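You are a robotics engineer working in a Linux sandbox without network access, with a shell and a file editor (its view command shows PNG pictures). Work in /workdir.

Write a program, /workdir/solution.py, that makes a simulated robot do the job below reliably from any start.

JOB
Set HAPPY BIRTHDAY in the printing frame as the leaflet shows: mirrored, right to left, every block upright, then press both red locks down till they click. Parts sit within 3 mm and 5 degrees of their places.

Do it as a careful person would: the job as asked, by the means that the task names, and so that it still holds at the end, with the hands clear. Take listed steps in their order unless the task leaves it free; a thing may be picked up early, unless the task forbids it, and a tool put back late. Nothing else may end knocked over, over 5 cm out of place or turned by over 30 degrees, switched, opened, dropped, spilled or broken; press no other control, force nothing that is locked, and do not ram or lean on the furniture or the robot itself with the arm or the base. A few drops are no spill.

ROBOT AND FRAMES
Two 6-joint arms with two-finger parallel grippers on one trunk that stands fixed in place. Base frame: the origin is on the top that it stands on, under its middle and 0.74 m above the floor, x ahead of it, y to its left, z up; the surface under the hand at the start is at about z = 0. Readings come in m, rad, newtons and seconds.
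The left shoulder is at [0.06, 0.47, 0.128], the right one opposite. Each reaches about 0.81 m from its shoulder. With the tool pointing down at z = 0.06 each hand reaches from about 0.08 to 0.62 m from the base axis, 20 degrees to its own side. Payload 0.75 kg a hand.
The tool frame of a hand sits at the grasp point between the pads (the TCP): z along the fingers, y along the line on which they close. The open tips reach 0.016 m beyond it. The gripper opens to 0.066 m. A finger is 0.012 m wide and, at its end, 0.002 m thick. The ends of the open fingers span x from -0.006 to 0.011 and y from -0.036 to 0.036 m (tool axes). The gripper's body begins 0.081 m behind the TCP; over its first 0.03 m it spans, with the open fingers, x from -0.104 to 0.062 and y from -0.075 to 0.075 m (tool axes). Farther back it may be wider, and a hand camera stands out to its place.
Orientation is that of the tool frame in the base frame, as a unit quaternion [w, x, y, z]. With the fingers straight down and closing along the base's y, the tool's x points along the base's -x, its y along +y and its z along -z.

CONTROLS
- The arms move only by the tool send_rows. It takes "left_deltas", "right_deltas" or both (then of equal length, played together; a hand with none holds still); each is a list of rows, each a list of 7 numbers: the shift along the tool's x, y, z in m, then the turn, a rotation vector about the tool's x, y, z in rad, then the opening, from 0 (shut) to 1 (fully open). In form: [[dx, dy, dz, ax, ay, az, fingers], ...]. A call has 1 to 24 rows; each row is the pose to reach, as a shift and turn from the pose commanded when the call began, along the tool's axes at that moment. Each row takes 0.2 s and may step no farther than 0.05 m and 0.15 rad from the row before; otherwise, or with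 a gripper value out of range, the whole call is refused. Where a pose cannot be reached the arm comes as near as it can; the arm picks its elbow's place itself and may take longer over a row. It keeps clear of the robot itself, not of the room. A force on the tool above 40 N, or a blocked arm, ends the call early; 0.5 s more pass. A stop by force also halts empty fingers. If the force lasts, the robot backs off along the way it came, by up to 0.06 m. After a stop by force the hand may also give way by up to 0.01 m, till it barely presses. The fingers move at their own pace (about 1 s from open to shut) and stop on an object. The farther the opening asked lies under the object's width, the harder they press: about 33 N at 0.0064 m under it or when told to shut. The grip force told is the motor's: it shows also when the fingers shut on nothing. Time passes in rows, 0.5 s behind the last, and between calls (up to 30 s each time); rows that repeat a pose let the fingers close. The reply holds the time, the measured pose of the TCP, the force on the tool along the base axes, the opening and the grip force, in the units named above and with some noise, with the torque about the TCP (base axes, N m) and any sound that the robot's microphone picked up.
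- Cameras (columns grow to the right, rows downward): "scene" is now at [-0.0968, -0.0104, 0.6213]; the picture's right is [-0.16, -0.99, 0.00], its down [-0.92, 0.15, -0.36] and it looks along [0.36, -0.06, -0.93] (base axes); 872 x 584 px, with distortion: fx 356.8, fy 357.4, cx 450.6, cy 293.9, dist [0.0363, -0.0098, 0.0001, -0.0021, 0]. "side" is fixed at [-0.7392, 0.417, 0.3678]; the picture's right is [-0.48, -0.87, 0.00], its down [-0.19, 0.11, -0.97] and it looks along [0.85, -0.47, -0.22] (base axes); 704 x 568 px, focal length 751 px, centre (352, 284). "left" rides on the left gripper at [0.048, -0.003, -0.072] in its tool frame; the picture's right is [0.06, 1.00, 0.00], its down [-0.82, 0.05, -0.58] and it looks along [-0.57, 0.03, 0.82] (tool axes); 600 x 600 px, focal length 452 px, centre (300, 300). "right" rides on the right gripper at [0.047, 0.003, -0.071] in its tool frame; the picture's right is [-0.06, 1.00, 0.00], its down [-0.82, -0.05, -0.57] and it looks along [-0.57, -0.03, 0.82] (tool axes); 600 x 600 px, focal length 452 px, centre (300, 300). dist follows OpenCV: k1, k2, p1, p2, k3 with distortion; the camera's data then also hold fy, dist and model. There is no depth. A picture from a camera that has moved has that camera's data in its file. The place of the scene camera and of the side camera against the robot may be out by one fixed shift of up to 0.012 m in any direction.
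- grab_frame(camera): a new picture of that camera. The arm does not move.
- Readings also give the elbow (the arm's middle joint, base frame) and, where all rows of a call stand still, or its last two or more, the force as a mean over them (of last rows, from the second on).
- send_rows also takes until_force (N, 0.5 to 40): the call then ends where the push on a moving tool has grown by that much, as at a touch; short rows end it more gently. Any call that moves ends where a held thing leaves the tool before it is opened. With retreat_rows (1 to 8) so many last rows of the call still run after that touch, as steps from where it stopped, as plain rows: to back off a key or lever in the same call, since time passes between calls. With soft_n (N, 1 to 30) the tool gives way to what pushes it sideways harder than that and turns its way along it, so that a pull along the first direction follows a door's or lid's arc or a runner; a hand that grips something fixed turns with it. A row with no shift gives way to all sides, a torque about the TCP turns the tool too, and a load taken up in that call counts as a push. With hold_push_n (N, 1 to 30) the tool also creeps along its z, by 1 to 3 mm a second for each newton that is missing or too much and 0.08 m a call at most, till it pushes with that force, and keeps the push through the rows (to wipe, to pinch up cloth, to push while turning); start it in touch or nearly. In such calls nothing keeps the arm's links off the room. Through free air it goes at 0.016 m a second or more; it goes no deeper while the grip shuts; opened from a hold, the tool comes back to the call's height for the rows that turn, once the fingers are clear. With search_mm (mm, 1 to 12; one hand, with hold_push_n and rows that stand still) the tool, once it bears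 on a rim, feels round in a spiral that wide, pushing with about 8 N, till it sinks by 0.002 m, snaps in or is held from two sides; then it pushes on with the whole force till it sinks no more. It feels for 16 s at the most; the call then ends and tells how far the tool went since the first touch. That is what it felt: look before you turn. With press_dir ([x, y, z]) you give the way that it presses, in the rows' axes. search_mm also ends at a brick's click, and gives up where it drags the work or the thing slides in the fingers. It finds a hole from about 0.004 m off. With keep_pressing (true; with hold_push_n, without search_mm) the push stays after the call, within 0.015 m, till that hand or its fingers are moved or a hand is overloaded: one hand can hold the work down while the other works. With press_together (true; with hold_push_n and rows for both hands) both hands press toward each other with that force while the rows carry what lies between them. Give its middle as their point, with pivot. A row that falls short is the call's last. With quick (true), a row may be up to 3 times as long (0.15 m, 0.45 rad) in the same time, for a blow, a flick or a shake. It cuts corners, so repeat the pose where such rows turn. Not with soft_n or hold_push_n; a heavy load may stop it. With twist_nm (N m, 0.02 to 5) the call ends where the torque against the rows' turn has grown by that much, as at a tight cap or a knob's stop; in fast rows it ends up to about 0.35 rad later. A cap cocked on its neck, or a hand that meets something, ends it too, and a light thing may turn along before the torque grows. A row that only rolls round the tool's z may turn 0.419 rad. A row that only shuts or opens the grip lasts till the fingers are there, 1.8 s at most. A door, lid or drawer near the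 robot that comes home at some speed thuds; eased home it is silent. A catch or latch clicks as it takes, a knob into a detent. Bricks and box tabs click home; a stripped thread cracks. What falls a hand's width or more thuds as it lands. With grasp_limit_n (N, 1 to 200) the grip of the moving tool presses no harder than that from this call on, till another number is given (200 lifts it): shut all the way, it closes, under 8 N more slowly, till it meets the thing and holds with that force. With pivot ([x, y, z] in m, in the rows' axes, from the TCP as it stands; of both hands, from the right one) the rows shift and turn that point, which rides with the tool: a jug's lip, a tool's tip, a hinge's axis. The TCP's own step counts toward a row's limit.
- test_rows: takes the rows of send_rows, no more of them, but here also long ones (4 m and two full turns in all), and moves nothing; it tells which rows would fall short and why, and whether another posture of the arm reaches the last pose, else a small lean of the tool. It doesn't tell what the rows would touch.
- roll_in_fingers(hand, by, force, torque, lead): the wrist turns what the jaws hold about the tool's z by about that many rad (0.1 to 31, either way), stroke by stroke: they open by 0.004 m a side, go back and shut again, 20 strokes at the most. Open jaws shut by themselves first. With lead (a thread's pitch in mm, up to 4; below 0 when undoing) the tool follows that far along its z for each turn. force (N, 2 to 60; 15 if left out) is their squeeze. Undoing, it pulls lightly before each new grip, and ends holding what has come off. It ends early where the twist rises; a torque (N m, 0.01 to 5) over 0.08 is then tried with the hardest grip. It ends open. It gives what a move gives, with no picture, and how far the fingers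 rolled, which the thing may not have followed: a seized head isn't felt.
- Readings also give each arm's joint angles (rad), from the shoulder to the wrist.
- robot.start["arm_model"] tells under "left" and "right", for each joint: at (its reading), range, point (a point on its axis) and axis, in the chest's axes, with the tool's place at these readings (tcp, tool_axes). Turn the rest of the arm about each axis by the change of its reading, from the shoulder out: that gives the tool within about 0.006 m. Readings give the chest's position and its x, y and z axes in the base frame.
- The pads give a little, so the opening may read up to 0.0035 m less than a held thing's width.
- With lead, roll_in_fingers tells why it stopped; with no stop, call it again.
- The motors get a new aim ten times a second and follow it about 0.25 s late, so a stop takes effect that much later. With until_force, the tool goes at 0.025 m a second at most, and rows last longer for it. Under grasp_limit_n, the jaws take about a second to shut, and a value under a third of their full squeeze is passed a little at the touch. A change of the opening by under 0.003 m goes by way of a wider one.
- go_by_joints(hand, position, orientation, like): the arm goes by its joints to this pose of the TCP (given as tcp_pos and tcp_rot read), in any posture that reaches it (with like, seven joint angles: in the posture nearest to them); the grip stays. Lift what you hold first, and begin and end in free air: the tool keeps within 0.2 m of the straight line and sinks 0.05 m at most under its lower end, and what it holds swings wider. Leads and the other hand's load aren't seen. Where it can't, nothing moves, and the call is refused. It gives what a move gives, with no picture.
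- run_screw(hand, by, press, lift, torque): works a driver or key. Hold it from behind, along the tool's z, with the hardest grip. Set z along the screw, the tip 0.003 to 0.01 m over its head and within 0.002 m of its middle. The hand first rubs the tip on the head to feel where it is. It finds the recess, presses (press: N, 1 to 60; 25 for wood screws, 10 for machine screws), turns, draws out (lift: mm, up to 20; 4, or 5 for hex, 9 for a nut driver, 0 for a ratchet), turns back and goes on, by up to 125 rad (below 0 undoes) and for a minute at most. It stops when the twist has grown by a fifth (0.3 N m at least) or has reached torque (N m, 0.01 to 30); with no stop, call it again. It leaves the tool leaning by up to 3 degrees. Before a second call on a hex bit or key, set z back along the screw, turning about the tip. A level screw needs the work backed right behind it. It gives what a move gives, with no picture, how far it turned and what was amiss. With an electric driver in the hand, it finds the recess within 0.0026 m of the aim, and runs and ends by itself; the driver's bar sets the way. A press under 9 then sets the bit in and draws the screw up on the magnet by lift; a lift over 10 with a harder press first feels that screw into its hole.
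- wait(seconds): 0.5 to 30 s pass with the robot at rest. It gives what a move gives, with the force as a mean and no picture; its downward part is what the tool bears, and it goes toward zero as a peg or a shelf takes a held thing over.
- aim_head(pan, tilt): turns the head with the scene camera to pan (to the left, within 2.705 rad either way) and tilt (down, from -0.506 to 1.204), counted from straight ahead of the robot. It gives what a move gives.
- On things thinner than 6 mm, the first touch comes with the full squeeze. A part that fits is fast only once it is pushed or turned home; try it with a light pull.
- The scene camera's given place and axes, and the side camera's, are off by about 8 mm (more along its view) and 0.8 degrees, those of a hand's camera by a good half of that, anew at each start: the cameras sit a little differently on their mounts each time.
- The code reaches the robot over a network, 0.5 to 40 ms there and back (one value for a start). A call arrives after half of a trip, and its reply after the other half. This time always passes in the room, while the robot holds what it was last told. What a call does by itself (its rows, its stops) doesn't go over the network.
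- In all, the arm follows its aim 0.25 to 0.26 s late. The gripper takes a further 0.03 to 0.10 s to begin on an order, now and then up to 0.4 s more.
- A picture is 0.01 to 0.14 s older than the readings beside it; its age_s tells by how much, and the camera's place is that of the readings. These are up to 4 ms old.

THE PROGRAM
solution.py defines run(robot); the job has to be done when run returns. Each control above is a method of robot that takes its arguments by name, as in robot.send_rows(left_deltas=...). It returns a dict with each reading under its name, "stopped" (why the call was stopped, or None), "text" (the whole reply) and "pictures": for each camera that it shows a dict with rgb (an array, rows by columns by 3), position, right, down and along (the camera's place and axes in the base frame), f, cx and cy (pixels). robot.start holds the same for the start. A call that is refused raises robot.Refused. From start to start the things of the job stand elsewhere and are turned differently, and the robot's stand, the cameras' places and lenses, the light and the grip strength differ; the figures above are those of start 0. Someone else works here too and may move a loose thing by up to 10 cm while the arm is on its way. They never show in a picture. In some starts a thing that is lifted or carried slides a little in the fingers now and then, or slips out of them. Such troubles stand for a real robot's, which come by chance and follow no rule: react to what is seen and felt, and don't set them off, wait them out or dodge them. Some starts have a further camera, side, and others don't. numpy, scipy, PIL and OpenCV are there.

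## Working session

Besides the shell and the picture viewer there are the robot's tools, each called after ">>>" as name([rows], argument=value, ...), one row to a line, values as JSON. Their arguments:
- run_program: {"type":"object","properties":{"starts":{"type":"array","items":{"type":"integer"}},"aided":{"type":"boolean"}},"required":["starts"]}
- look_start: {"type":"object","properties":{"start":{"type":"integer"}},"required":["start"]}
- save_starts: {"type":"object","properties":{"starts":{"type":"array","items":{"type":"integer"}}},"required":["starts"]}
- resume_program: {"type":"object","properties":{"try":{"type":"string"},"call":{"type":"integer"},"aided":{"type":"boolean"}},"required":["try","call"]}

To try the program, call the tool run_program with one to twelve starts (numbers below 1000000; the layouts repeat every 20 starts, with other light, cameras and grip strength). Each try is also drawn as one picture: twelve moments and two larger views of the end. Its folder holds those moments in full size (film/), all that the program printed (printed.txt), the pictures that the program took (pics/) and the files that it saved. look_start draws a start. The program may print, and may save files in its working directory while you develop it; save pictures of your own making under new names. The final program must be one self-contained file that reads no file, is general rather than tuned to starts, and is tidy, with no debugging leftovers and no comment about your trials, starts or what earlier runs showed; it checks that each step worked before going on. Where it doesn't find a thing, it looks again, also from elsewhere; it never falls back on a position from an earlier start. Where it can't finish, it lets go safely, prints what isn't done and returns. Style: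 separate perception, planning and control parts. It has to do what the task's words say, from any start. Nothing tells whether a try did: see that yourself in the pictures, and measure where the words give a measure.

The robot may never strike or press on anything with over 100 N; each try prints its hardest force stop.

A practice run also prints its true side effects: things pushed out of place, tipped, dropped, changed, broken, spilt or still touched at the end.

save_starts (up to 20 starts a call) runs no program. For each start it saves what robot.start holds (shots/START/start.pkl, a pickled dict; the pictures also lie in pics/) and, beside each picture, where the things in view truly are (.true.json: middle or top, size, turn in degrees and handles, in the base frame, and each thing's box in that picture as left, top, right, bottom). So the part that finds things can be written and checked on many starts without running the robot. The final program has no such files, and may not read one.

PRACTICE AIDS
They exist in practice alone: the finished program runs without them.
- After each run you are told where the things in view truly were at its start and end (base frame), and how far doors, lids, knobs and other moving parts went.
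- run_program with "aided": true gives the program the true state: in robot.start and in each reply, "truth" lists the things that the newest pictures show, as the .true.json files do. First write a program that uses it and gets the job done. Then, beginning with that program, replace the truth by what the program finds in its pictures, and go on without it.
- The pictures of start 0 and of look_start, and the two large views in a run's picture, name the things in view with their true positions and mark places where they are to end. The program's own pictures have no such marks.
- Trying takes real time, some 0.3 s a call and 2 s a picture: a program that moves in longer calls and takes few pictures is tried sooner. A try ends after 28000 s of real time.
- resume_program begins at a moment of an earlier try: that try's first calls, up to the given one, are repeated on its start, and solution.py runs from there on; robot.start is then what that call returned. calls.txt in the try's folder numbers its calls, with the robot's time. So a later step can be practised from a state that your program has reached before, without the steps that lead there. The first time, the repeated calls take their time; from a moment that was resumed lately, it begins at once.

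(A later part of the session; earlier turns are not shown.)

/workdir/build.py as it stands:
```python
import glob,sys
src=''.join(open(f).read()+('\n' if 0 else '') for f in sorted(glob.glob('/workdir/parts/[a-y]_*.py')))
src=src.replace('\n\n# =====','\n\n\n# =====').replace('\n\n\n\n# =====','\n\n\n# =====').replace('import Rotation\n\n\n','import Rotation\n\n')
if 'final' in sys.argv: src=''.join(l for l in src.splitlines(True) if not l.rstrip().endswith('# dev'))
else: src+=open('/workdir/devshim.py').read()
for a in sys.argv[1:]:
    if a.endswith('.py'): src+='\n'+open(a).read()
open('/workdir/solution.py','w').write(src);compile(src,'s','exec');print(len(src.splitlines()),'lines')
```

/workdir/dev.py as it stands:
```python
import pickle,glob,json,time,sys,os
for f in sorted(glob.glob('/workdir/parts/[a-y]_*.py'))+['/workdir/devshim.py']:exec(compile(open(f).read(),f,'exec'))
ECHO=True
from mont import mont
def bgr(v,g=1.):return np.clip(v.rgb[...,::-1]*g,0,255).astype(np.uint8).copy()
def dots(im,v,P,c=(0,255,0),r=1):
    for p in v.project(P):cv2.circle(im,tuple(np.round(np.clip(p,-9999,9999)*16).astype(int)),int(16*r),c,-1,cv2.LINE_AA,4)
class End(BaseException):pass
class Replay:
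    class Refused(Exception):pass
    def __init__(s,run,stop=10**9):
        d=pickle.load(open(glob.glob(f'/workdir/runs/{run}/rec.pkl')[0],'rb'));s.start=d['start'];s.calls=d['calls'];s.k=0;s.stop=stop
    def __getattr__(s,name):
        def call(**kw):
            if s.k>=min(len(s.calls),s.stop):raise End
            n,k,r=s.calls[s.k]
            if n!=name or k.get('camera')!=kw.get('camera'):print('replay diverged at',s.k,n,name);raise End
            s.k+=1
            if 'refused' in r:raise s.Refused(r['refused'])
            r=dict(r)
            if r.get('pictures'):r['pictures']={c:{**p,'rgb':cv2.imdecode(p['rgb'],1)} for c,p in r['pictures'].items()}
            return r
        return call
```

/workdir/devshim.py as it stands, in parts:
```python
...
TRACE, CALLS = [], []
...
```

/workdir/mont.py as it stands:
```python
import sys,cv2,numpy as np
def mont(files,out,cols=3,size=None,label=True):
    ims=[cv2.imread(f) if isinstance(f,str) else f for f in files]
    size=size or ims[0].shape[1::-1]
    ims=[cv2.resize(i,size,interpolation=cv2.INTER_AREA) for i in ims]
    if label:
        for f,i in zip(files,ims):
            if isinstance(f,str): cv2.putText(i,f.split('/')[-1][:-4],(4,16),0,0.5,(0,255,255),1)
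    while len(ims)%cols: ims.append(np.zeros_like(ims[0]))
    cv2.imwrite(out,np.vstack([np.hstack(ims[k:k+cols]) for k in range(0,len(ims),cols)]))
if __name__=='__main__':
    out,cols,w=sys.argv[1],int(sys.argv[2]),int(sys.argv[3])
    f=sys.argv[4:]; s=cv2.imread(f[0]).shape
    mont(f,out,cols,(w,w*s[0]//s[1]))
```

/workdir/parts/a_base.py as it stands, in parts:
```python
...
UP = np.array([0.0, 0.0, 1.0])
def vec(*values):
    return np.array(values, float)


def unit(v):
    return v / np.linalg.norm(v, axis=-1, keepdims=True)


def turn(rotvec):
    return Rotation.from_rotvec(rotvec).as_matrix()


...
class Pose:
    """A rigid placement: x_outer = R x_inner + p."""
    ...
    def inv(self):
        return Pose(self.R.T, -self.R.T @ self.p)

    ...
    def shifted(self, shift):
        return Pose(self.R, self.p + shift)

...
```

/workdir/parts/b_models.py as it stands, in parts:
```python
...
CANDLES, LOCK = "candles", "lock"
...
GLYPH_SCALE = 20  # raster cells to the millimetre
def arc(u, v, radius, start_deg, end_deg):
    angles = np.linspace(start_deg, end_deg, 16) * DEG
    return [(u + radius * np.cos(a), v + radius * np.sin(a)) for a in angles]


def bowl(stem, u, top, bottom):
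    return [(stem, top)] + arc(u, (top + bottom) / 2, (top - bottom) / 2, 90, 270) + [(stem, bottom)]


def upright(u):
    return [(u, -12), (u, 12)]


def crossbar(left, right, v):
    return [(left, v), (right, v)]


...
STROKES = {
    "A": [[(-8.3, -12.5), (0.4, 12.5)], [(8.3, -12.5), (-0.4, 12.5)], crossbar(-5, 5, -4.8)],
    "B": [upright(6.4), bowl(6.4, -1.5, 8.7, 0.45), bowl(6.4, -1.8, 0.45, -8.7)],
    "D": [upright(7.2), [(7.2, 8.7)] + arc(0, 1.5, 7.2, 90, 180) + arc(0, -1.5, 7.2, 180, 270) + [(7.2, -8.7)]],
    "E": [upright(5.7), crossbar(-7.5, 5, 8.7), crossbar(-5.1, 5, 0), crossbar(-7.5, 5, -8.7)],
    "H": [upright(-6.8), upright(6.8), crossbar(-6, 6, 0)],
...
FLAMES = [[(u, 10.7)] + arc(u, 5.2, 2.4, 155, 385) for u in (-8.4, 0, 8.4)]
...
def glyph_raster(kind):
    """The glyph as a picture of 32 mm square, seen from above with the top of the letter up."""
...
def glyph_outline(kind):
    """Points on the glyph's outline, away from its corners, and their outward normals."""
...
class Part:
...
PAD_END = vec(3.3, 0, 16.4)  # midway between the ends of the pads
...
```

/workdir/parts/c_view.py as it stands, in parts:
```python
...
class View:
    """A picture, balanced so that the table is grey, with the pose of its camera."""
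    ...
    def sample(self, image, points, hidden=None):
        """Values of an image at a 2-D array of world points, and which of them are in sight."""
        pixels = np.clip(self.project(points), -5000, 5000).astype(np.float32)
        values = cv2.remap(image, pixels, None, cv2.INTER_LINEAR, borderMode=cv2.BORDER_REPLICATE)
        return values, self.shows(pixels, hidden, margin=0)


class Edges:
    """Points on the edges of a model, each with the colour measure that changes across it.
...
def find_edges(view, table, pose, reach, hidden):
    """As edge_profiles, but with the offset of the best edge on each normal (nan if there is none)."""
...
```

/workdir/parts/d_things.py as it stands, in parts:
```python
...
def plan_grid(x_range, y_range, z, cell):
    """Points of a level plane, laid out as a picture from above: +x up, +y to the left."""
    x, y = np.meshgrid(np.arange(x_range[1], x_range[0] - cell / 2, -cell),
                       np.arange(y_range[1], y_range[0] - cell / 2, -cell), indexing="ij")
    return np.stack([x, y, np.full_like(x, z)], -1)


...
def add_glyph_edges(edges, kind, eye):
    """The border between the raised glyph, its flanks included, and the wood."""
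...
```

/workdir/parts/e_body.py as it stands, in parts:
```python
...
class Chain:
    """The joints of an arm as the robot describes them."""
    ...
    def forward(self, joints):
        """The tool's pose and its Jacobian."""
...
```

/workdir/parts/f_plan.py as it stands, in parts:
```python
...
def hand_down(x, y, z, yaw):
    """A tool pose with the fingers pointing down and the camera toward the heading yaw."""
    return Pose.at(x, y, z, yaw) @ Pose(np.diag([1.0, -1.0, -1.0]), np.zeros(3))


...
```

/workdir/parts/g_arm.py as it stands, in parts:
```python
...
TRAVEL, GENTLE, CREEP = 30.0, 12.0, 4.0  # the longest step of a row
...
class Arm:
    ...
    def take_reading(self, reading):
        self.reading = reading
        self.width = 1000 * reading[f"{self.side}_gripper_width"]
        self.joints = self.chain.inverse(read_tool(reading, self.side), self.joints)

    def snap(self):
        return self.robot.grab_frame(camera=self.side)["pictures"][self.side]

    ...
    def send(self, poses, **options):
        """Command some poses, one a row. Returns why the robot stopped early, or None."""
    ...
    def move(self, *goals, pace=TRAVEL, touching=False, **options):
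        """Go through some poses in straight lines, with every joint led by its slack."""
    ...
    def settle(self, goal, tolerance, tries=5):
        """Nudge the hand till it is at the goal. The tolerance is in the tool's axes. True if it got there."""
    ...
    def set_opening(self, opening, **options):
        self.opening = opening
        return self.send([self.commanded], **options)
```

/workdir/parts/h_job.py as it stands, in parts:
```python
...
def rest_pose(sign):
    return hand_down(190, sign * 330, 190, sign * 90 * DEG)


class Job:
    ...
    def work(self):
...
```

View /workdir/v/m.png

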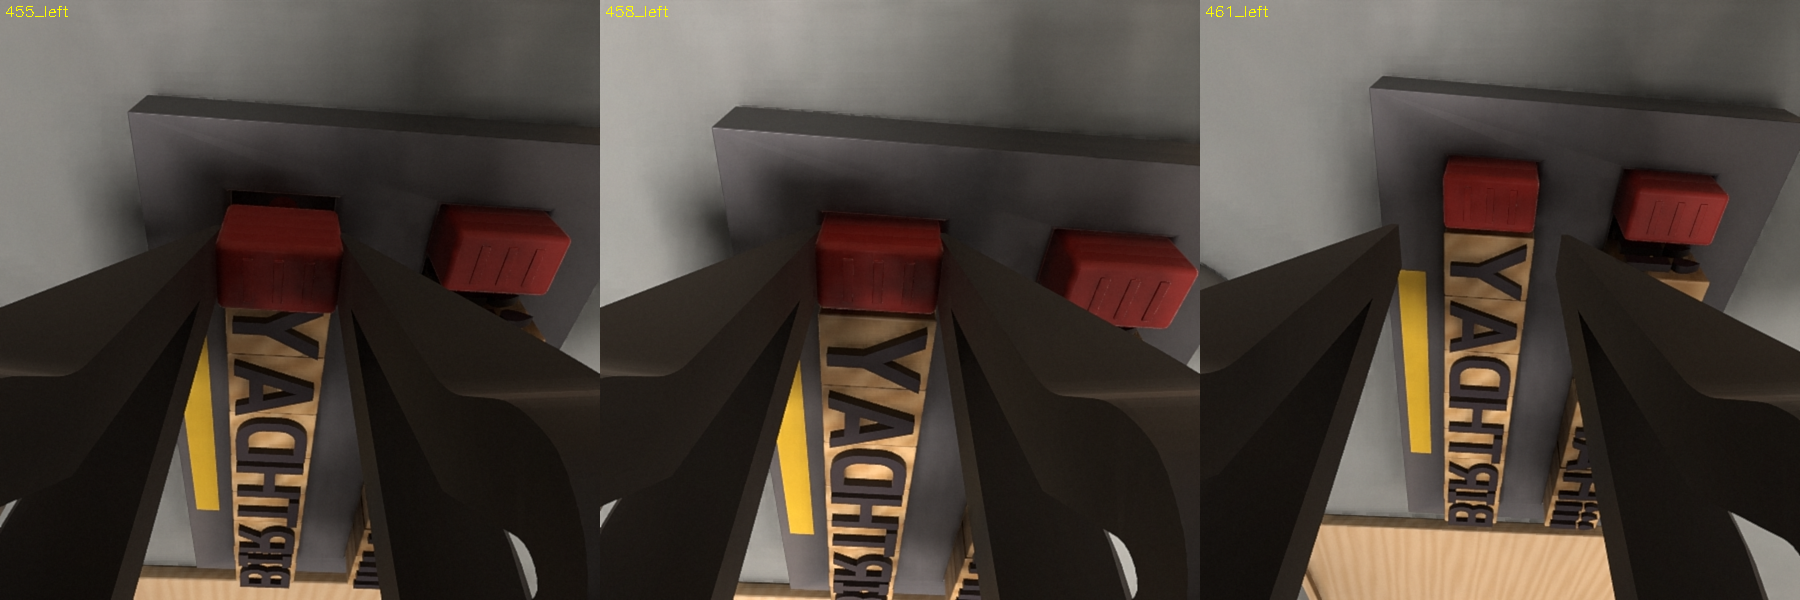

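```bash
cd /workdir && cat >> devshim.py <<'EOF'
class Resumed:
    """replays the first calls of a recorded run, then goes on with the live robot"""
    def __init__(s, live, run, upto):
        d = _pk.load(open("/workdir/runs/%s/rec.pkl" % run, "rb")); s.start = d["start"]; s.calls = d["calls"][:upto]; s.k = 0; s.live = live; s.Refused = live.Refused
    def __getattr__(s, name):
        def call(**kw):
            if s.k >= len(s.calls): return getattr(s.live, name)(**kw)
            n, k, r = s.calls[s.k]; s.k += 1
            assert n == name, ("diverged", s.k, n, name)
            if "refused" in r: raise s.Refused(r["refused"])
            r = dict(r)
            if r.get("pictures"): r["pictures"] = {c: {**p, "rgb": cv2.imdecode(p["rgb"], 1)} for c, p in r["pictures"].items()}
            return r
        return call
EOF
cat > x2.py <<'EOF'
_run0 = run
def run(robot): _run0(Resumed(robot, "005_start0", 415))
class Done(Exception): pass
def _run(robot):
    job = Job(robot)
    place = job.place
    def place2(arm, slot, held):
        place(arm, slot, held)
        if slot is job.slots[-1]: raise Done
    job.place = place2
    try: job.work()
    except Done: pass
    arm = job.arms[0]; slot = job.slots[-1]
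    arm.set_opening(0, grasp_limit_n=200)
    def at(z): return job.frames[arm] @ hand_down(slot.place.p[0], slot.place.p[1], z, arm.heading) @ Pose.at(*-PAD_END)
    def log(tag):
        print(tag, (job.frames[arm].inv @ arm.tool @ Pose.at(*PAD_END)).p, arm.reading["left_force"], arm.reading.get("left_mean force"), arm.reading["stopped"], [k for k in arm.reading if "sound" in k or "hear" in k], arm.reading.get("sound"))
    arm.move(at(45)); arm.settle(at(45), (1, 1, 2)); log("hover"); arm.snap()
    arm.move(at(33), pace=CREEP); log("33"); arm.snap()
    print(arm.reading["text"])
    for k in range(14):
        try: arm.send([arm.commanded.shifted(-2.5 * UP)] * 3)
        except Setback as e: print(e); log("stop"); break
        log(k)
        if "click" in arm.reading["text"]: print(arm.reading["text"]); print(arm.reading.keys()); break
    arm.snap()
    arm.move(at(50), touching=True); arm.set_opening(34); arm.snap()
    arm.move(rest_pose(1))
EOF
python3 build.py x2.py
```

```text
1203 lines
```

>>> resume_program(try="005_start0", call=415, aided=true)

```text
start 0: the program ran to its end; ended at 594 s after 23 calls; force stops 1, the hardest at 44 N; side effects: none; picture: runs/008_start0/film.png
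truly, at the start (base frame, m): printing frame middle [0.161, 0.001, 0.009], turned -91.0 degrees; candle ornament block middle [0.12, -0.235, 0.02], turned -90.0 degrees; letter h block middle [0.18, -0.175, 0.02], turned -88.0 degrees; letter a block middle [0.175, 0.239, 0.02], turned -93.0 degrees; letter p block middle [0.06, -0.175, 0.02], turned -94.0 degrees; letter p block middle [0.06, -0.295, 0.02], turned -87.0 degrees; letter y block middle [0.24, -0.235, 0.02], turned -88.0 degrees; candle ornament block middle [0.115, 0.3, 0.02], turned -91.0 degrees; letter b block middle [0.055, 0.301, 0.02], turned -87.0 degrees; letter i block middle [0.115, 0.24, 0.02], turned -90.0 degrees; letter r block middle [0.12, -0.175, 0.02], turned -84.0 degrees; letter t block middle [0.114, 0.18, 0.02], turned -94.0 degrees; letter h block middle [0.18, -0.235, 0.02], turned -89.0 degrees; letter d block middle [0.175, 0.299, 0.02], turned -91.0 degrees; letter a block middle [0.06, -0.235, 0.02], turned -92.0 degrees; letter y block middle [0.055, 0.241, 0.02], turned -90.0 degrees
truly, at the end (base frame, m): printing frame middle [0.161, 0.001, 0.009], turned -91.0 degrees; candle ornament block middle [0.184, -0.074, 0.02], turned -91.0 degrees; letter h block middle [0.136, -0.004, 0.02], turned -91.0 degrees; letter a block middle [0.137, 0.04, 0.02], turned -91.0 degrees; letter p block middle [0.186, 0.014, 0.02], turned -91.0 degrees; letter p block middle [0.186, -0.005, 0.02], turned -91.0 degrees; letter y block middle [0.186, 0.035, 0.02], turned -91.0 degrees; candle ornament block middle [0.187, 0.057, 0.022], turned -109.0 degrees; letter b block middle [0.135, -0.077, 0.02], turned -91.0 degrees; letter i block middle [0.135, -0.061, 0.02], turned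 -91.0 degrees; letter r block middle [0.135, -0.044, 0.02], turned -91.0 degrees; letter t block middle [0.136, -0.024, 0.02], turned -91.0 degrees; letter h block middle [0.185, -0.049, 0.02], turned -91.0 degrees; letter d block middle [0.136, 0.017, 0.02], turned -91.0 degrees; letter a block middle [0.185, -0.026, 0.02], turned -91.0 degrees; letter y block middle [0.137, 0.062, 0.02], turned -91.0 degrees
hover [-24.66  79.87  44.77] [0.5, -4.0, -1.3] None None [] None
33 [-25.38  81.47  33.82] [-0.4, -1.0, 1.1] None None [] None
time: 575.2
left_tcp_pos: [0.1376, 0.0781, 0.0482]
left_tcp_rot: [0.007, 0.73, 0.683, 0.013]
left_force: [-0.4, -1.0, 1.1]
left_moment: [0.03, -0.03, -0.05]
left_gripper_width: 0.0
left_grasp_force: 25.4
left_joint angles: [1.389, 0.283, 0.0, 1.817, -0.035, 1.044, -0.23]
left_elbow: [0.085, 0.3309, 0.399]
right_tcp_pos: [0.1896, -0.3309, 0.1978]
right_tcp_rot: [-0.019, 0.714, -0.7, -0.005]
right_force: [-0.2, -0.9, 0.9]
right_moment: [-0.02, -0.02, -0.05]
right_gripper_width: 0.034
right_grasp_force: 0.1
right_joint angles: [0.813, -0.588, 0.0, 2.204, 0.009, 1.489, -0.778]
right_elbow: [-0.02, -0.555, 0.4111]
left joints allow a turn about the tool's z of: [2.793, -3.142]
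chest position: [-0.0, 0.0003, 0.1281]
chest axes: [[1.0, 0.0, 0.0], [0.0, 1.0, 0.0], [0.0, 0.0, 1.0]]
head pan, tilt: [-0.164, 1.201]
0 [-25.39  81.68  30.24] [-0.8, 1.2, 0.6] [0.07, 0.09, 0.97] None [] None
1 [-25.35  81.17  28.35] [-0.6, 0.9, 3.9] [0.14, -0.08, 2.28] None [] None
2 [-25.03  81.12  27.35] [0.7, 0.5, 6.4] [-0.28, -0.15, 5.22] None ['heard'] None
3 [-25.03  81.12  27.35] [-1.8, 2.5, 12.8] [-0.37, 2.13, 12.39] None [] None
4 [-24.9   81.11  27.34] [-2.1, 6.0, 17.0] [-0.89, 4.74, 16.58] None [] None
5 [-24.9   81.01  27.34] [-1.7, 7.1, 20.7] [-1.25, 6.9, 19.73] None [] None
6 [-24.9   81.01  27.24] [-1.8, 9.3, 25.5] [-1.91, 8.86, 24.92] None [] None
7 [-24.91  80.94  27.33] [-2.1, 9.2, 28.2] [-2.38, 9.34, 28.16] None [] None
8 [-24.78  80.92  27.32] [-2.5, 11.4, 31.4] [-2.52, 10.84, 31.8] None [] None
9 [-24.77  80.78  27.22] [-2.9, 13.5, 38.1] [-2.91, 13.31, 37.1] None [] None
stopped in row 2 (left hand): the force on the tool passed its limit at 44 N (the readings are from after the stop); the commanded pose is now the measured one
stop [-24.61  80.7   27.5 ] [-0.1, 0.7, 0.5] None stopped in row 2 (left hand): the force on the tool passed its limit at 44 N (the readings are from after the stop); the commanded pose is now the measured one [] None
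```

```bash
cd /workdir && ls runs/008_start0 runs/008_start0/pics; python3 - <<'EOF'
exec(open('dev.py').read())
d=pickle.load(open('runs/008_start0/rec.pkl','rb'))
for n,k,r in d['calls'][415:]:
    if 'heard' in r: print(r['heard'], type(r['heard'])); print([l for l in r['text'].splitlines() if 'hear' in l])
d=pickle.load(open('runs/005_start0/rec.pkl','rb'))
for i,(n,k,r) in enumerate(d['calls']):
    if 'heard' in r: print(i,r['heard'])
EOF
python3 mont.py v/m.png 4 450 $(ls runs/008_start0/pics/*left.png | tail -4)
```

```text
runs/008_start0:
calls.txt
film
film.png
notes.txt
pics
printed.txt
rec.pkl
solution.py

runs/008_start0/pics:
462_left.json
462_left.png
467_left.json
467_left.png
469_left.json
469_left.png
482_left.json
482_left.png
485_left.json
485_left.png
snap <class 'str'>
['heard: snap']
```

View /workdir/v/m.png

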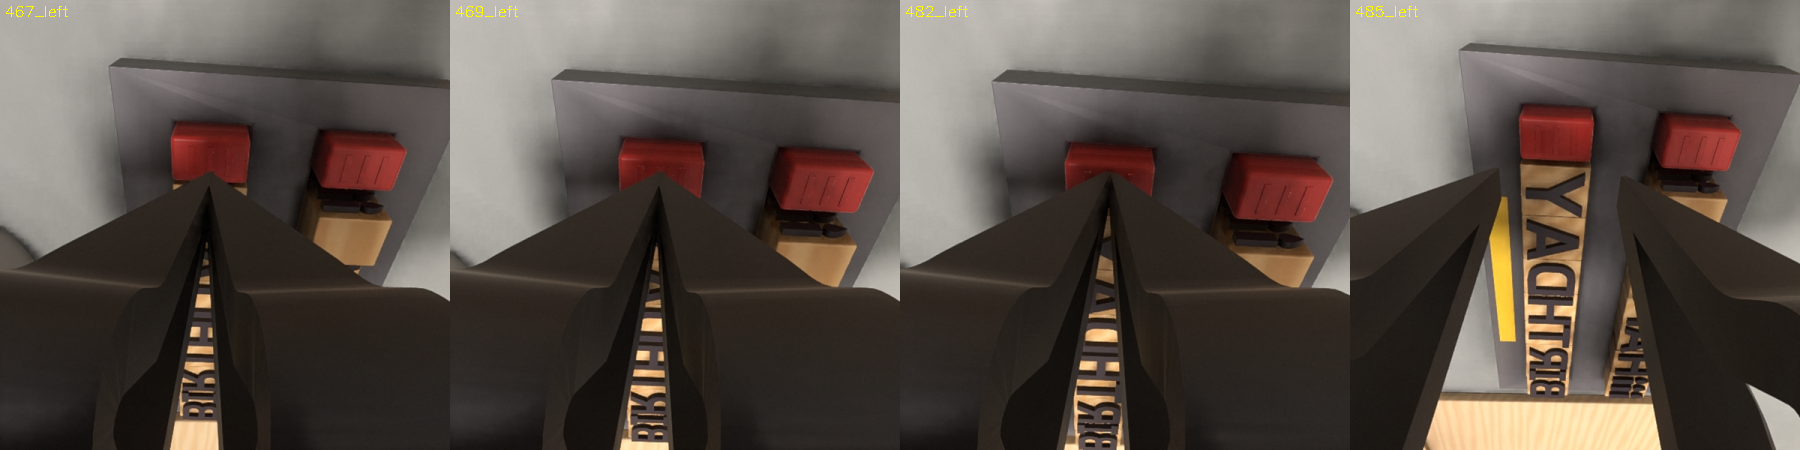

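```bash
cd /workdir && cat > x3.py <<'EOF'
def _run(robot):
    job=Job(robot);rng=np.random.default_rng(1)
    for arm in job.arms:
        here=arm.tool;arm.move(Pose(here.R, vec(200, arm.sign * max(330, abs(here.p[1])), max(here.p[2], 220))), rest_pose(arm.sign))
        P=arm.commanded;x,y,z,w=Rotation.from_matrix(P.R).as_quat()
        arm.take_reading(robot.go_by_joints(hand=arm.side,position=list(P.p/1000),orientation=[w,x,y,z]))
    TRACE.clear()
    for arm in job.arms:
        for k in range(28):
            y=rng.uniform(-90,320);x=rng.uniform(120 if y<170 else 50,210)
            P=hand_down(x,arm.sign*y,rng.uniform(85,130),arm.heading+rng.uniform(-.3,.3))
            arm.move(P)
            arm.move(P.shifted(rng.uniform(-20,20,3)),pace=GENTLE)
            arm.move(P.shifted(rng.uniform(-20,20,3)),pace=GENTLE)
        arm.move(rest_pose(arm.sign))
EOF
python3 build.py x3.py
```

```text
1190 lines
```

>>> run_program(starts=[0,2,5], aided=true)

```text
start 0: the program ran to its end; ended at 308 s after 176 calls; force stops 0; side effects: none; picture: runs/009_start0/film.png
truly, at the start (base frame, m): printing frame middle [0.161, 0.001, 0.009], turned -91.0 degrees; candle ornament block middle [0.12, -0.235, 0.02], turned -90.0 degrees; letter h block middle [0.18, -0.175, 0.02], turned -88.0 degrees; letter a block middle [0.175, 0.239, 0.02], turned -93.0 degrees; letter p block middle [0.06, -0.175, 0.02], turned -94.0 degrees; letter p block middle [0.06, -0.295, 0.02], turned -87.0 degrees; letter y block middle [0.24, -0.235, 0.02], turned -88.0 degrees; candle ornament block middle [0.115, 0.3, 0.02], turned -91.0 degrees; letter b block middle [0.055, 0.301, 0.02], turned -87.0 degrees; letter i block middle [0.115, 0.24, 0.02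], turned -90.0 degrees; letter r block middle [0.12, -0.175, 0.02], turned -84.0 degrees; letter t block middle [0.114, 0.18, 0.02], turned -94.0 degrees; letter h block middle [0.18, -0.235, 0.02], turned -89.0 degrees; letter d block middle [0.175, 0.299, 0.02], turned -91.0 degrees; letter a block middle [0.06, -0.235, 0.02], turned -92.0 degrees; letter y block middle [0.055, 0.241, 0.02], turned -90.0 degrees
truly, at the end (base frame, m): printing frame middle [0.161, 0.001, 0.009], turned -91.0 degrees; candle ornament block middle [0.12, -0.235, 0.02], turned -90.0 degrees; letter h block middle [0.18, -0.175, 0.02], turned -88.0 degrees; letter a block middle [0.175, 0.239, 0.02], turned -93.0 degrees; letter p block middle [0.06, -0.175, 0.02], turned -94.0 degrees; letter p block middle [0.06, -0.295, 0.02], turned -87.0 degrees; letter y block middle [0.24, -0.235, 0.02], turned -88.0 degrees; candle ornament block middle [0.115, 0.3, 0.02], turned -91.0 degrees; letter b block middle [0.055, 0.301, 0.02], turned -87.0 degrees; letter i block middle [0.115, 0.24, 0.02], turned -90.0 degrees; letter r block middle [0.12, -0.175, 0.02], turned -84.0 degrees; letter t block middle [0.114, 0.18, 0.02], turned -94.0 degrees; letter h block middle [0.18, -0.235, 0.02], turned -89.0 degrees; letter d block middle [0.175, 0.299, 0.02], turned -91.0 degrees; letter a block middle [0.06, -0.235, 0.02], turned -92.0 degrees; letter y block middle [0.055, 0.241, 0.02], turned -90.0 degrees

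start 2: the program ran to its end; ended at 308 s after 176 calls; force stops 0; side effects: none; picture: runs/009_start2/film.png
truly, at the start (base frame, m): printing frame middle [0.168, 0.015, 0.009], turned -91.0 degrees; candle ornament block middle [0.114, -0.251, 0.02], turned -85.0 degrees; letter h block middle [0.168, -0.186, 0.02], turned -83.0 degrees; letter a block middle [0.178, 0.245, 0.02], turned -92.0 degrees; letter p block middle [0.048, -0.196, 0.02], turned -89.0 degrees; letter p block middle [0.059, -0.316, 0.02], turned -81.0 degrees; letter y block middle [0.233, -0.24, 0.02], turned -83.0 degrees; candle ornament block middle [0.118, 0.305, 0.02], turned -89.0 degrees; letter b block middle [0.058, 0.304, 0.02], turned -86.0 degrees; letter i block middle [0.118, 0.245, 0.02], turned -89.0 degrees; letter r block middle [0.108, -0.191, 0.02], turned -79.0 degrees; letter t block middle [0.119, 0.185, 0.02], turned -93.0 degrees; letter h block middle [0.173, -0.245, 0.02], turned -84.0 degrees; letter d block middle [0.178, 0.305, 0.02], turned -90.0 degrees; letter a block middle [0.054, -0.256, 0.02], turned -87.0 degrees; letter y block middle [0.058, 0.244, 0.02], turned -88.0 degrees
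truly, at the end (base frame, m): printing frame middle [0.168, 0.015, 0.009], turned -91.0 degrees; candle ornament block middle [0.114, -0.251, 0.02], turned -85.0 degrees; letter h block middle [0.168, -0.186, 0.02], turned -83.0 degrees; letter a block middle [0.178, 0.245, 0.02], turned -92.0 degrees; letter p block middle [0.048, -0.196, 0.02], turned -89.0 degrees; letter p block middle [0.059, -0.316, 0.02], turned -81.0 degrees; letter y block middle [0.233, -0.24, 0.02], turned -83.0 degrees; candle ornament block middle [0.118, 0.305, 0.02], turned -89.0 degrees; letter b block middle [0.058, 0.304, 0.02], turned -86.0 degrees; letter i block middle [0.118, 0.245, 0.02], turned -89.0 degrees; letter r block middle [0.085, -0.21, 0.02], turned -79.0 degrees; letter t block middle [0.119, 0.185, 0.02], turned -93.0 degrees; letter h block middle [0.173, -0.245, 0.02], turned -84.0 degrees; letter d block middle [0.178, 0.305, 0.02], turned -90.0 degrees; letter a block middle [0.054, -0.256, 0.02], turned -87.0 degrees; letter y block middle [0.058, 0.244, 0.02], turned -88.0 degrees

start 5: the program ran to its end; ended at 306 s after 176 calls; force stops 0; side effects: none; picture: runs/009_start5/film.png
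truly, at the start (base frame, m): printing frame middle [0.147, 0.011, 0.009], turned -89.0 degrees; candle ornament block middle [0.123, -0.24, 0.02], turned -90.0 degrees; letter h block middle [0.183, -0.18, 0.02], turned -88.0 degrees; letter a block middle [0.18, 0.235, 0.02], turned -93.0 degrees; letter p block middle [0.063, -0.18, 0.02], turned -94.0 degrees; letter p block middle [0.063, -0.3, 0.02], turned -86.0 degrees; letter y block middle [0.243, -0.24, 0.02], turned -88.0 degrees; candle ornament block middle [0.12, 0.295, 0.02], turned -90.0 degrees; letter b block middle [0.06, 0.295, 0.02], turned -86.0 degrees; letter i block middle [0.12, 0.235, 0.02], turned -89.0 degrees; letter r block middle [0.123, -0.18, 0.02], turned -84.0 degrees; letter t block middle [0.12, 0.175, 0.02], turned -94.0 degrees; letter h block middle [0.183, -0.24, 0.02], turned -89.0 degrees; letter d block middle [0.18, 0.295, 0.02], turned -90.0 degrees; letter a block middle [0.063, -0.24, 0.02], turned -92.0 degrees; letter y block middle [0.06, 0.235, 0.02], turned -89.0 degrees
truly, at the end (base frame, m): printing frame middle [0.147, 0.011, 0.009], turned -89.0 degrees; candle ornament block middle [0.123, -0.24, 0.02], turned -90.0 degrees; letter h block middle [0.183, -0.18, 0.02], turned -88.0 degrees; letter a block middle [0.18, 0.235, 0.02], turned -93.0 degrees; letter p block middle [0.063, -0.18, 0.02], turned -94.0 degrees; letter p block middle [0.063, -0.3, 0.02], turned -86.0 degrees; letter y block middle [0.243, -0.24, 0.02], turned -88.0 degrees; candle ornament block middle [0.12, 0.295, 0.02], turned -90.0 degrees; letter b block middle [0.06, 0.295, 0.02], turned -86.0 degrees; letter i block middle [0.12, 0.235, 0.02], turned -89.0 degrees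; letter r block middle [0.123, -0.18, 0.02], turned -84.0 degrees; letter t block middle [0.12, 0.175, 0.02], turned -94.0 degrees; letter h block middle [0.183, -0.24, 0.02], turned -89.0 degrees; letter d block middle [0.18, 0.295, 0.02], turned -90.0 degrees; letter a block middle [0.063, -0.24, 0.02], turned -92.0 degrees; letter y block middle [0.06, 0.235, 0.02], turned -89.0 degrees
```

```bash
ls /workdir/runs
```

```text
002_start0
003_start0
003_start3
004_start0
005_start0
006_start0
007_start0
008_start0
009_start0
009_start2
009_start5
```

```bash
cd /workdir && cat > t24.py <<'EOF'
exec(open('dev.py').read())
np.set_printoptions(precision=1,suppress=True,linewidth=200)
def levers(ch,q):
    link,pts=Pose.at(),[]
    for axis,point,R in zip(ch.axes,ch.points,turn(ch.axes*(q-ch.zero)[:,None])):
        pts.append(link(point));link=link@Pose(R,point-R@point)
    tool=link@ch.tool;pts=np.array(pts)
    out=unit((tool.p-pts[0])*(1,1,0))
    return (pts-pts[1])@out,(tool.p-pts[1])@out
for s in (0,2,5):
  d=pickle.load(open(f'runs/009_start{s}/rec.pkl','rb'))
  for side in('left','right'):
    ch=Chain(d['start'],side);T=[t for t in d['trace'] if t['side']==side]
    e=np.array([t['got']-t['command'] for t in T])*1e3;D=np.array([t['directions'] for t in T]);mv=np.array([abs(t['got']-t['before']) for t in T])*1e3
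    L=[levers(ch,t['got']) for t in T];el=np.array([l[0][2] for l in L])/100;r=np.array([l[1] for l in L])/100
    if s==0 and side=='left':print(ch.points,ch.axes,L[0])
    print(s,side)
    for j in range(6):
        k=(D[:,j]!=0)&(mv[:,j]>8)
        x={1:(r-4),2:(r-el-3)}.get(j,r-4)
        A=np.c_[np.ones(len(T)),x,-D[:,j],-D[:,j]*x]
        if j==1:A=np.c_[A,el-1]
        c=np.linalg.lstsq(A[k],e[k,j],rcond=None)[0];res=e[k,j]-A[k]@c
        print('  j',j+1,k.sum(),c,'rms',res.std().round(1),'near/mid/far',[res[(r[k]>a)&(r[k]<=b)].std().round(1) for a,b in((0,3),(3,4.5),(4.5,7))])
EOF
python3 t24.py
```

```text
[[ 60.  470.3  80.1]
 [ 60.  470.3 128.1]
 [ 99.2 470.4 431.5]
 [299.2 470.8 431.1]
 [399.2 471.  430.9]
 [397.1 471.  326.2]] [[ 0.  0. -1.]
 [-0.  1.  0.]
 [-0.  1.  0.]
 [-1. -0.  0.]
 [-0.  1.  0.]
 [ 0. -0.  1.]] (array([  0. ,   0. , 107.5, 287.9, 378.1, 378.4]), np.float64(378.787288590372))
0 left
  j 1 78 [ 1.2  0.4  5.4 -0.3] rms 2.3 near/mid/far [np.float64(2.9), np.float64(2.0), np.float64(1.1)]
  j 2 83 [16.1  2.3 11.3  2.9  3.2] rms 2.7 near/mid/far [np.float64(2.4), np.float64(2.9), np.float64(2.5)]
  j 3 83 [ 9.5  4.6  9.8 11.2] rms 3.9 near/mid/far [np.float64(2.5), np.float64(4.1), np.float64(4.8)]
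  j 4 4 [ 12.1  21.1  -7.8 -15.1] rms 0.0 near/mid/far [np.float64(0.0), np.float64(0.0), np.float64(nan)]
  j 5 75 [-0.  -0.1  1.8  1. ] rms 3.8 near/mid/far [np.float64(3.8), np.float64(3.7), np.float64(4.0)]
  j 6 76 [ 1.6  0.2  4.8 -0.4] rms 3.8 near/mid/far [np.float64(4.7), np.float64(3.1), np.float64(3.1)]
0 right
  j 1 73 [ 0.9 -0.5  4.   0. ] rms 2.5 near/mid/far [np.float64(3.6), np.float64(1.3), np.float64(1.9)]
  j 2 71 [16.   2.3 11.   2.8  3.3] rms 2.8 near/mid/far [np.float64(2.6), np.float64(2.3), np.float64(3.3)]
  j 3 76 [ 8.5  1.7 10.3 11.8] rms 4.4 near/mid/far [np.float64(2.2), np.float64(3.8), np.float64(5.9)]
  j 4 0 [0. 0. 0. 0.] rms nan near/mid/far [np.float64(nan), np.float64(nan), np.float64(nan)]
  j 5 80 [ 1.  -0.3  2.   0.1] rms 4.0 near/mid/far [np.float64(2.9), np.float64(3.8), np.float64(5.0)]
  j 6 74 [ 0.7 -0.5  4.8  0.1] rms 3.6 near/mid/far [np.float64(4.2), np.float64(2.8), np.float64(3.5)]
2 left
  j 1 76 [0.3 0.1 5.6 0.4] rms 2.8 near/mid/far [np.float64(3.3), np.float64(2.6), np.float64(1.9)]
  j 2 79 [15.3  3.6 11.3  3.2  1. ] rms 3.6 near/mid/far [np.float64(3.2), np.float64(3.0), np.float64(4.3)]
  j 3 85 [12.   8.5  9.9  2.9] rms 5.1 near/mid/far [np.float64(2.7), np.float64(3.5), np.float64(7.6)]
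  j 4 4 [-0.   0.3 -0.5  0.3] rms 0.0 near/mid/far [np.float64(0.0), np.float64(0.0), np.float64(0.0)]
  j 5 78 [-0.6 -0.6  2.7  0.1] rms 4.0 near/mid/far [np.float64(3.2), np.float64(3.0), np.float64(5.5)]
  j 6 74 [0.2 0.5 5.5 0.6] rms 4.7 near/mid/far [np.float64(5.6), np.float64(4.0), np.float64(3.4)]
2 right
  j 1 77 [-0.  -0.   5.4  0.4] rms 2.8 near/mid/far [np.float64(3.7), np.float64(2.2), np.float64(2.0)]
  j 2 74 [16.7  8.1 10.2  3.  -3.5] rms 3.3 near/mid/far [np.float64(3.4), np.float64(2.7), np.float64(3.6)]
  j 3 79 [9.8 7.  8.2 0.7] rms 5.1 near/mid/far [np.float64(3.4), np.float64(4.7), np.float64(6.4)]
  j 4 2 [-1.9  0.2 -1.3  0.1] rms 0.0 near/mid/far [np.float64(nan), np.float64(0.0), np.float64(nan)]
  j 5 80 [ 0.9  0.1  0.9 -0.1] rms 4.0 near/mid/far [np.float64(3.3), np.float64(4.2), np.float64(4.3)]
  j 6 73 [0.5 0.6 5.  0.6] rms 4.2 near/mid/far [np.float64(5.8), np.float64(3.2), np.float64(2.9)]
5 left
  j 1 80 [ 0.9 -0.1  4.8 -0.9] rms 2.3 near/mid/far [np.float64(2.6), np.float64(2.4), np.float64(2.0)]
  j 2 81 [15.2  1.8 10.1  2.1  3. ] rms 2.2 near/mid/far [np.float64(1.7), np.float64(2.2), np.float64(2.6)]
  j 3 83 [11.6 10.9  8.   1.8] rms 3.6 near/mid/far [np.float64(2.3), np.float64(3.7), np.float64(4.6)]
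  j 4 5 [-4.3 -1.2  1.3  0.7] rms 0.1 near/mid/far [np.float64(0.1), np.float64(0.1), np.float64(0.0)]
  j 5 79 [ 0.  -0.7  2.4 -0. ] rms 3.4 near/mid/far [np.float64(2.9), np.float64(3.6), np.float64(3.6)]
  j 6 73 [ 1.5  0.1  5.2 -0.3] rms 3.7 near/mid/far [np.float64(3.7), np.float64(3.8), np.float64(3.4)]
5 right
  j 1 71 [ 0.3 -0.1  5.4 -0.4] rms 2.3 near/mid/far [np.float64(3.0), np.float64(1.6), np.float64(1.7)]
  j 2 71 [15.   0.2 11.4  2.4  6. ] rms 2.9 near/mid/far [np.float64(3.6), np.float64(1.9), np.float64(2.4)]
  j 3 74 [10.1  5.8  9.3 10.3] rms 3.6 near/mid/far [np.float64(2.9), np.float64(2.8), np.float64(4.6)]
  j 4 3 [-4.1 -1.7  0.1  1. ] rms 0.0 near/mid/far [np.float64(0.0), np.float64(0.0), np.float64(nan)]
  j 5 81 [ 0.8 -0.2  1.5  0.3] rms 3.0 near/mid/far [np.float64(2.8), np.float64(2.4), np.float64(3.6)]
  j 6 72 [ 0.3 -0.1  4.7 -0.1] rms 3.7 near/mid/far [np.float64(4.5), np.float64(3.1), np.float64(3.1)]
numpy/_core/_methods.py:222: RuntimeWarning: Degrees of freedom <= 0 for slice
  ret = _var(a, axis=axis, dtype=dtype, out=out, ddof=ddof,
numpy/_core/_methods.py:180: RuntimeWarning: invalid value encountered in divide
  arrmean = um.true_divide(arrmean, div, out=arrmean,
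numpy/_core/_methods.py:214: RuntimeWarning: invalid value encountered in scalar divide
  ret = ret.dtype.type(ret / rcount)
```

```bash
cd /workdir && cat > t25.py <<'EOF'
exec(open('t24.py').read().split('for s in')[0])
np.set_printoptions(precision=2,suppress=True,linewidth=200)
rows=[]
for s in (0,2,5):
  d=pickle.load(open(f'runs/009_start{s}/rec.pkl','rb'))
  for side in('left','right'):
    ch=Chain(d['start'],side)
    for t in d['trace']:
        if t['side']==side:
            l=levers(ch,t['got']);rows.append(dict(t,el=l[0][2]/100,r=l[1]/100,J=ch.forward(t['got'])[1],R=ch.forward(t['got'])[0].R,g=s*2+(side=='left')))
e=np.array([t['got']-t['command'] for t in rows])*1e3;D=np.array([t['directions'] for t in rows]);mv=np.array([abs(t['got']-t['before']) for t in rows])*1e3
el=np.array([t['el'] for t in rows]);r=np.array([t['r'] for t in rows]);one=np.ones(len(r));res=np.zeros_like(e);G=np.array([t['g'] for t in rows])
for j in range(6):
    k=(D[:,j]!=0)&(mv[:,j]>(8 if j!=3 else 0))
    F={1:[one,r,el],2:[one,r-el]}.get(j,[one])
    A=np.c_[np.array(F).T,-D[:,j,None]*np.array(F).T]
    c=np.linalg.lstsq(A[k],e[k,j],rcond=None)[0];res[:,j]=e[:,j]-A@c
    print(j+1,k.sum(),c,res[k,j].std(),'per run',np.array([res[k&(G==g),j].mean() for g in np.unique(G)]))
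k=((D!=0)&(mv>8))[:,[0,1,2,4,5]].all(1)
C=np.array([t['J']@x/1e3 for t,x in zip(rows,res)]);Ct=np.array([np.r_[t['R'].T@c[:3],t['R'].T@c[3:]*1e3] for t,c in zip(rows,C)])
for a,b in((0,3),(3,4.2),(4.2,5),(5,7)):
    m=k&(r>a)&(r<=b);print(a,b,m.sum(),'tool-frame res mean',Ct[m].mean(0),'sd',Ct[m].std(0),'max',abs(Ct[m]).max(0))
print(np.corrcoef(Ct[k].T))
print('lag1',[np.corrcoef(Ct[1:,i][k[1:]&k[:-1]],Ct[:-1,i][k[1:]&k[:-1]])[0,1].round(2) for i in range(6)])
print((r-el).min(),(r-el).max(),el.min(),el.max())
EOF
python3 t25.py
```

```text
1 455 [0.59 5.11] 2.6557204108865093 per run [ 0.33  0.45 -0.52 -0.36 -0.3   0.38]
2 459 [2.44 2.68 2.52 5.38 0.77 2.1 ] 3.0632758994007996 per run [ 0.3   0.44  0.15 -0.54 -0.33 -0.03]
3 480 [-7.58  5.93 -7.21  5.45] 4.493293663848105 per run [-0.84 -0.34 -0.71  1.25  0.16  0.36]
4 177 [-1.13  1.58] 2.1537986801114397 per run [ 0.65 -0.41  0.62  0.75 -0.35 -0.84]
5 473 [0.4  1.85] 3.8560872925218215 per run [ 0.69 -0.48  0.44 -0.94  0.45 -0.22]
6 442 [0.78 4.98] 4.07157539474928 per run [ 0.07  0.75 -0.4  -0.71 -0.45  0.71]
0 3 131 tool-frame res mean [-0.06  0.01 -0.09 -0.24 -0.   -0.12] sd [0.68 0.66 0.66 2.06 2.61 3.01] max [2.39 2.09 1.69 5.75 7.68 7.62]
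3 4.2 91 tool-frame res mean [ 0.07 -0.06  0.17  0.24  0.18  0.33] sd [0.71 0.67 0.69 2.14 2.28 2.49] max [2.45 1.97 1.67 5.42 6.44 5.29]
4.2 5 94 tool-frame res mean [-0.12 -0.04  0.11 -0.41 -0.19  0.36] sd [0.76 0.81 0.72 1.78 2.54 2.61] max [2.44 2.23 2.1  5.74 7.28 6.02]
5 7 48 tool-frame res mean [-0.06 -0.08 -0.1  -0.97 -1.26 -0.82] sd [0.86 0.84 0.76 1.53 2.47 2.99] max [2.32 2.21 2.9  4.26 5.62 6.22]
[[ 1.   -0.04  0.15  0.01  0.16 -0.12]
 [-0.04  1.    0.01  0.11 -0.03 -0.01]
 [ 0.15  0.01  1.    0.09  0.15  0.06]
 [ 0.01  0.11  0.09  1.   -0.01 -0.04]
 [ 0.16 -0.03  0.15 -0.01  1.    0.04]
 [-0.12 -0.01  0.06 -0.04  0.04  1.  ]]
lag1 [np.float64(0.22), np.float64(0.11), np.float64(0.14), np.float64(0.21), np.float64(0.07), np.float64(0.2)]
2.5536740446499215 3.0461615866669085 -1.4488950974658326 2.4913533394102543
```

```bash
cd /workdir && cat > t26.py <<'EOF'
# collect views of blocks with known height from run 005
exec(open('dev.py').read());ECHO=False
data=[]
_fp=fit_part
job=None
def fit_part(view,part,spread,outline=False,solids=(),reaches=(6,3,2)):
    f=_fp(view,part,spread,outline,solids,reaches)
    if spread[1]==2 and spread[0]==1: data.append(('set',part.kind,view,f.pose,[ (a,job.frames[a]) for a in job.arms if np.linalg.norm(a.tool.p-view.pose.p)<120][0][1]))
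    return f
_loc=locate
def locate(view,part):
    s=_loc(view,part);data.append(('tray',part.kind,view,s.pose,None));return s
_find=find_parts
def find_parts(view):
    r=_find(view)
    for p in r:data.append(('far',p.kind,view,p.pose,None))
    return r
R=Replay('005_start0');R.count=0
job=Job(R)
try:job.work()
except End:pass
for d in data:d[2].__dict__.pop('features',None);d[2].__dict__.pop('warmth',None)
pickle.dump([(t,k,v.rgb.astype(np.float16),v.pose.R,v.pose.p,v.focal,v.centre,v.hidden,p.R,p.p,f and (f.R,f.p)) for t,k,v,p,f in data],open('glyphviews.pkl','wb'));print(len(data))
EOF
time python3 t26.py
```

```text
64
real	0m12.406s
user	0m16.165s
sys	0m0.933s
```

```bash
cd /workdir && cat > t27.py <<'EOF'
exec(open('dev.py').read());ECHO=False
from scipy.ndimage import distance_transform_edt as edt
D=pickle.load(open('glyphviews.pkl','rb'))
SH={
'A':([8.3,0.4,-4.8],lambda a,b,c:[[(-a,-12.5),(b,12.5)],[(a,-12.5),(-b,12.5)],crossbar(-5,5,c)]),
'B':([6.4,-1.5,-1.8,0.45,8.7],lambda s,a,b,m,t:[upright(s),bowl(s,a,t,m),bowl(s,b,m,-t)]),
'D':([7.2,7.2,8.7],lambda s,r,t:[upright(s),[(s,t)]+arc(r-s,t-r,r,90,180)+arc(r-s,r-t,r,180,270)+[(s,-t)]]),
'E':([5.7,-7.5,-5.1,8.7],lambda s,a,b,t:[upright(s),crossbar(a,5,t),crossbar(b,5,0),crossbar(a,5,-t)]),
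'H':([6.8,0.],lambda s,m:[upright(-s),upright(s),crossbar(-6,6,m)]),
'I':([4.5,8.7],lambda a,t:[upright(0),crossbar(-a,a,t),crossbar(-a,a,-t)]),
'L':([5.0,-6.8,8.7],lambda s,a,t:[upright(s),crossbar(a,5,-t)]),
'P':([5.9,-1.0,8.7,-1.2],lambda s,a,t,m:[upright(s),bowl(s,a,t,m)]),
'R':([6.3,-1.8,8.7,-.7,-.6,-8.2],lambda s,a,t,m,b,c:[upright(s),bowl(s,a,t,m),[(b,-1.2),(c,-12.5)]]),
'T':([8.,8.7],lambda a,t:[upright(0),crossbar(-a,a,t)]),
'Y':([-1.2,8.3],lambda m,a:[[(0,-12),(0,m),(-a,12.5)],[(0,m),(a,12.5)]]),
CANDLES:([8.4,1.7,10.7,5.2,2.4],None)}
def setshape(kind,x):
    global STROKE,GLYPH_HALF_HEIGHT,FLAMES
    STROKE,GLYPH_HALF_HEIGHT=x[0],x[1]
    if kind==CANDLES:
        s,t,tip,c,r=x[2:];STROKES[kind]=[[(u,-12),(u,t)] for u in(-s,0,s)];FLAMES=[[(u,tip)]+arc(u,c,r,155,385) for u in(-s,0,s)]
    else:STROKES[kind]=SH[kind][1](*x[2:])
    glyph_raster.cache_clear();glyph_outline.cache_clear()
def sdf(kind):
    r=glyph_raster(kind);return (edt(r==0)-edt(r>0))/GLYPH_SCALE
def mk(d):
    v=View(dict(rgb=d[2].astype(np.float32),f=d[5][0],cx=d[6][0]+.5,cy=d[6][1]+.5),Pose(d[3],d[4]));v.hidden=d[7];return v
OUT={}
for kind in SH:
    ds=[d for d in D if d[1]==kind and (d[0]!='far' or kind in 'EL')]
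    x=np.r_[3.6,10.5,SH[kind][0]];x0=x.copy();views=[mk(d) for d in ds];poses=[]
    for d in ds:
        p=Pose(d[8],d[9])
        if d[10]:F=Pose(*d[10]);l=F.inv@p;poses.append(F@Pose.at(*l.p[:2],7.4,l.yaw))
        else:
            ray=p(20*UP)-d[4];poses.append(Pose.at(*(p.p+ray/ray[2]*(7.4-p.p[2])),p.yaw))
    dz=np.zeros(len(ds))
    for it in range(3):
        setshape(kind,x);obs=[]
        for i,v in enumerate(views):
            if it==0:poses[i]=fit_part(v,Part(kind,poses[i]),[2,2,.01,1e-4,1e-4,.03],reaches=(10,6,3,2)).pose
            e=Edges();add_glyph_edges(e,kind,poses[i].inv(v.pose.p))
            tab,pix,nrm,f=find_edges(v,e.table,poses[i],4,None);h=~np.isnan(f)
            px=pix[h]+nrm[h]*f[h,None];rays=np.c_[(px-v.centre)/v.focal,np.ones(h.sum())]@v.pose.R.T
            obs.append((rays,tab[h,2]))
        def pts(i,q):
            P=poses[i]@Pose.at(*q[:3],q[3]/20);o=P.inv(views[i].pose.p);r=obs[i][0]@P.R
            return o+r*((obs[i][1]-o[2])/r[:,2])[:,None]
        def res(S,Q):return np.concatenate([map_coordinates(S,((16-pts(i,q)[:,:2])*GLYPH_SCALE).T,order=1) for i,q in enumerate(Q)])
        Q=np.zeros((len(ds),4));S=sdf(kind);r0=res(S,Q);J=[]
        for k in range(len(x)):
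            a=[]
            for sg in(1,-1):
                y=x.copy();y[k]+=sg*.15;setshape(kind,y);a.append(res(sdf(kind),Q))
            J.append((a[0]-a[1])/.3)
        for k in range(Q.size):
            q=Q.copy();q.flat[k]=.1;J.append((res(S,q)-res(S,-q))/.2)
        J=np.array(J).T;sig=np.r_[[1.]*len(x),np.concatenate([[2,2,.2 if d[10] else .8,2] for d in ds])];cur=np.r_[x-x0,np.c_[0*dz,0*dz,dz,0*dz].ravel()]
        st=np.zeros(J.shape[1])
        for _ in range(5):
            w=1/(1+((r0+J@st)/.25)**2)/.15**2;st=-np.linalg.solve(J.T*w@J+np.diag(sig**-2),J.T*w@r0+cur/sig**2)
        x=x+st[:len(x)];Q=st[len(x):].reshape(-1,4);dz+=Q[:,2]
        poses=[p@Pose.at(*q[:3],q[3]/20) for p,q in zip(poses,Q)]
    print(kind,len(ds),'x',x,'was',x0[2:],'dz',dz,'rms',np.median(abs(r0)).round(3),(abs(r0)<.25).mean().round(2))
    setshape(kind,x);i=len(ds)-1;v=views[i]
    g=poses[i](plan_grid((-15,15),(-15,15),23,.1));im,_=v.sample(v.rgb,g);im=np.clip(im[...,::-1]*1.6,0,255).astype(np.uint8).copy()
    for p in glyph_outline(kind)[0]:cv2.circle(im,(int(150-p[1]*10),int(150-p[0]*10)),1,(0,255,0),-1)
    OUT[kind]=im
mont(list(OUT.values()),'v/m.png',6)
EOF
time python3 t27.py
```

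```text
A 4 x [ 3.42 10.77  8.76  0.28 -5.  ] was [ 8.3  0.4 -4.8] dz [-0.45 -0.12 -0.12  0.04] rms 0.052 0.99
B 2 x [ 3.56 10.73  6.63 -1.64 -1.98  0.45  8.94] was [ 6.4  -1.5  -1.8   0.45  8.7 ] dz [-0.55  0.07] rms 0.058 0.98
D 2 x [ 3.49 10.8   7.47  6.67  8.91] was [7.2 7.2 8.7] dz [ 0.02 -0.02] rms 0.057 0.99
E 2 x [ 3.32 10.5   5.91 -7.59 -5.23  8.89] was [ 5.7 -7.5 -5.1  8.7] dz [0.17 0.1 ] rms 0.058 0.99
H 4 x [ 3.47 10.71  7.18  0.07] was [6.8 0. ] dz [-0.17  0.15 -0.08  0.07] rms 0.054 0.96
I 2 x [ 3.38 10.8   4.61  8.87] was [4.5 8.7] dz [-0.1   0.05] rms 0.065 1.0
L 1 x [ 3.24 10.73  4.53 -8.03  9.  ] was [ 5.  -6.8  8.7] dz [-0.83] rms 0.087 0.8
P 4 x [ 3.48 10.68  6.02 -1.12  9.01 -1.2 ] was [ 5.9 -1.   8.7 -1.2] dz [-0.35  0.12 -0.13  0.11] rms 0.069 1.0
R 2 x [ 3.43 10.74  6.38 -2.08  8.99 -0.56 -0.54 -8.15] was [ 6.3 -1.8  8.7 -0.7 -0.6 -8.2] dz [-0.18 -0.06] rms 0.055 0.97
T 2 x [ 3.4  10.79  8.15  8.92] was [8.  8.7] dz [-0.23  0.09] rms 0.063 1.0
Y 4 x [ 3.38 10.73 -2.14  8.28] was [-1.2  8.3] dz [ 0.02 -0.07 -0.44  0.09] rms 0.05 1.0
candles 4 x [ 3.73 10.79  8.52  1.7  11.02  5.37  2.24] was [ 8.4  1.7 10.7  5.2  2.4] dz [-0.13  0.03 -0.35  0.1 ] rms 0.061 0.99
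real	0m13.929s
user	0m13.463s
sys	0m0.647s
```

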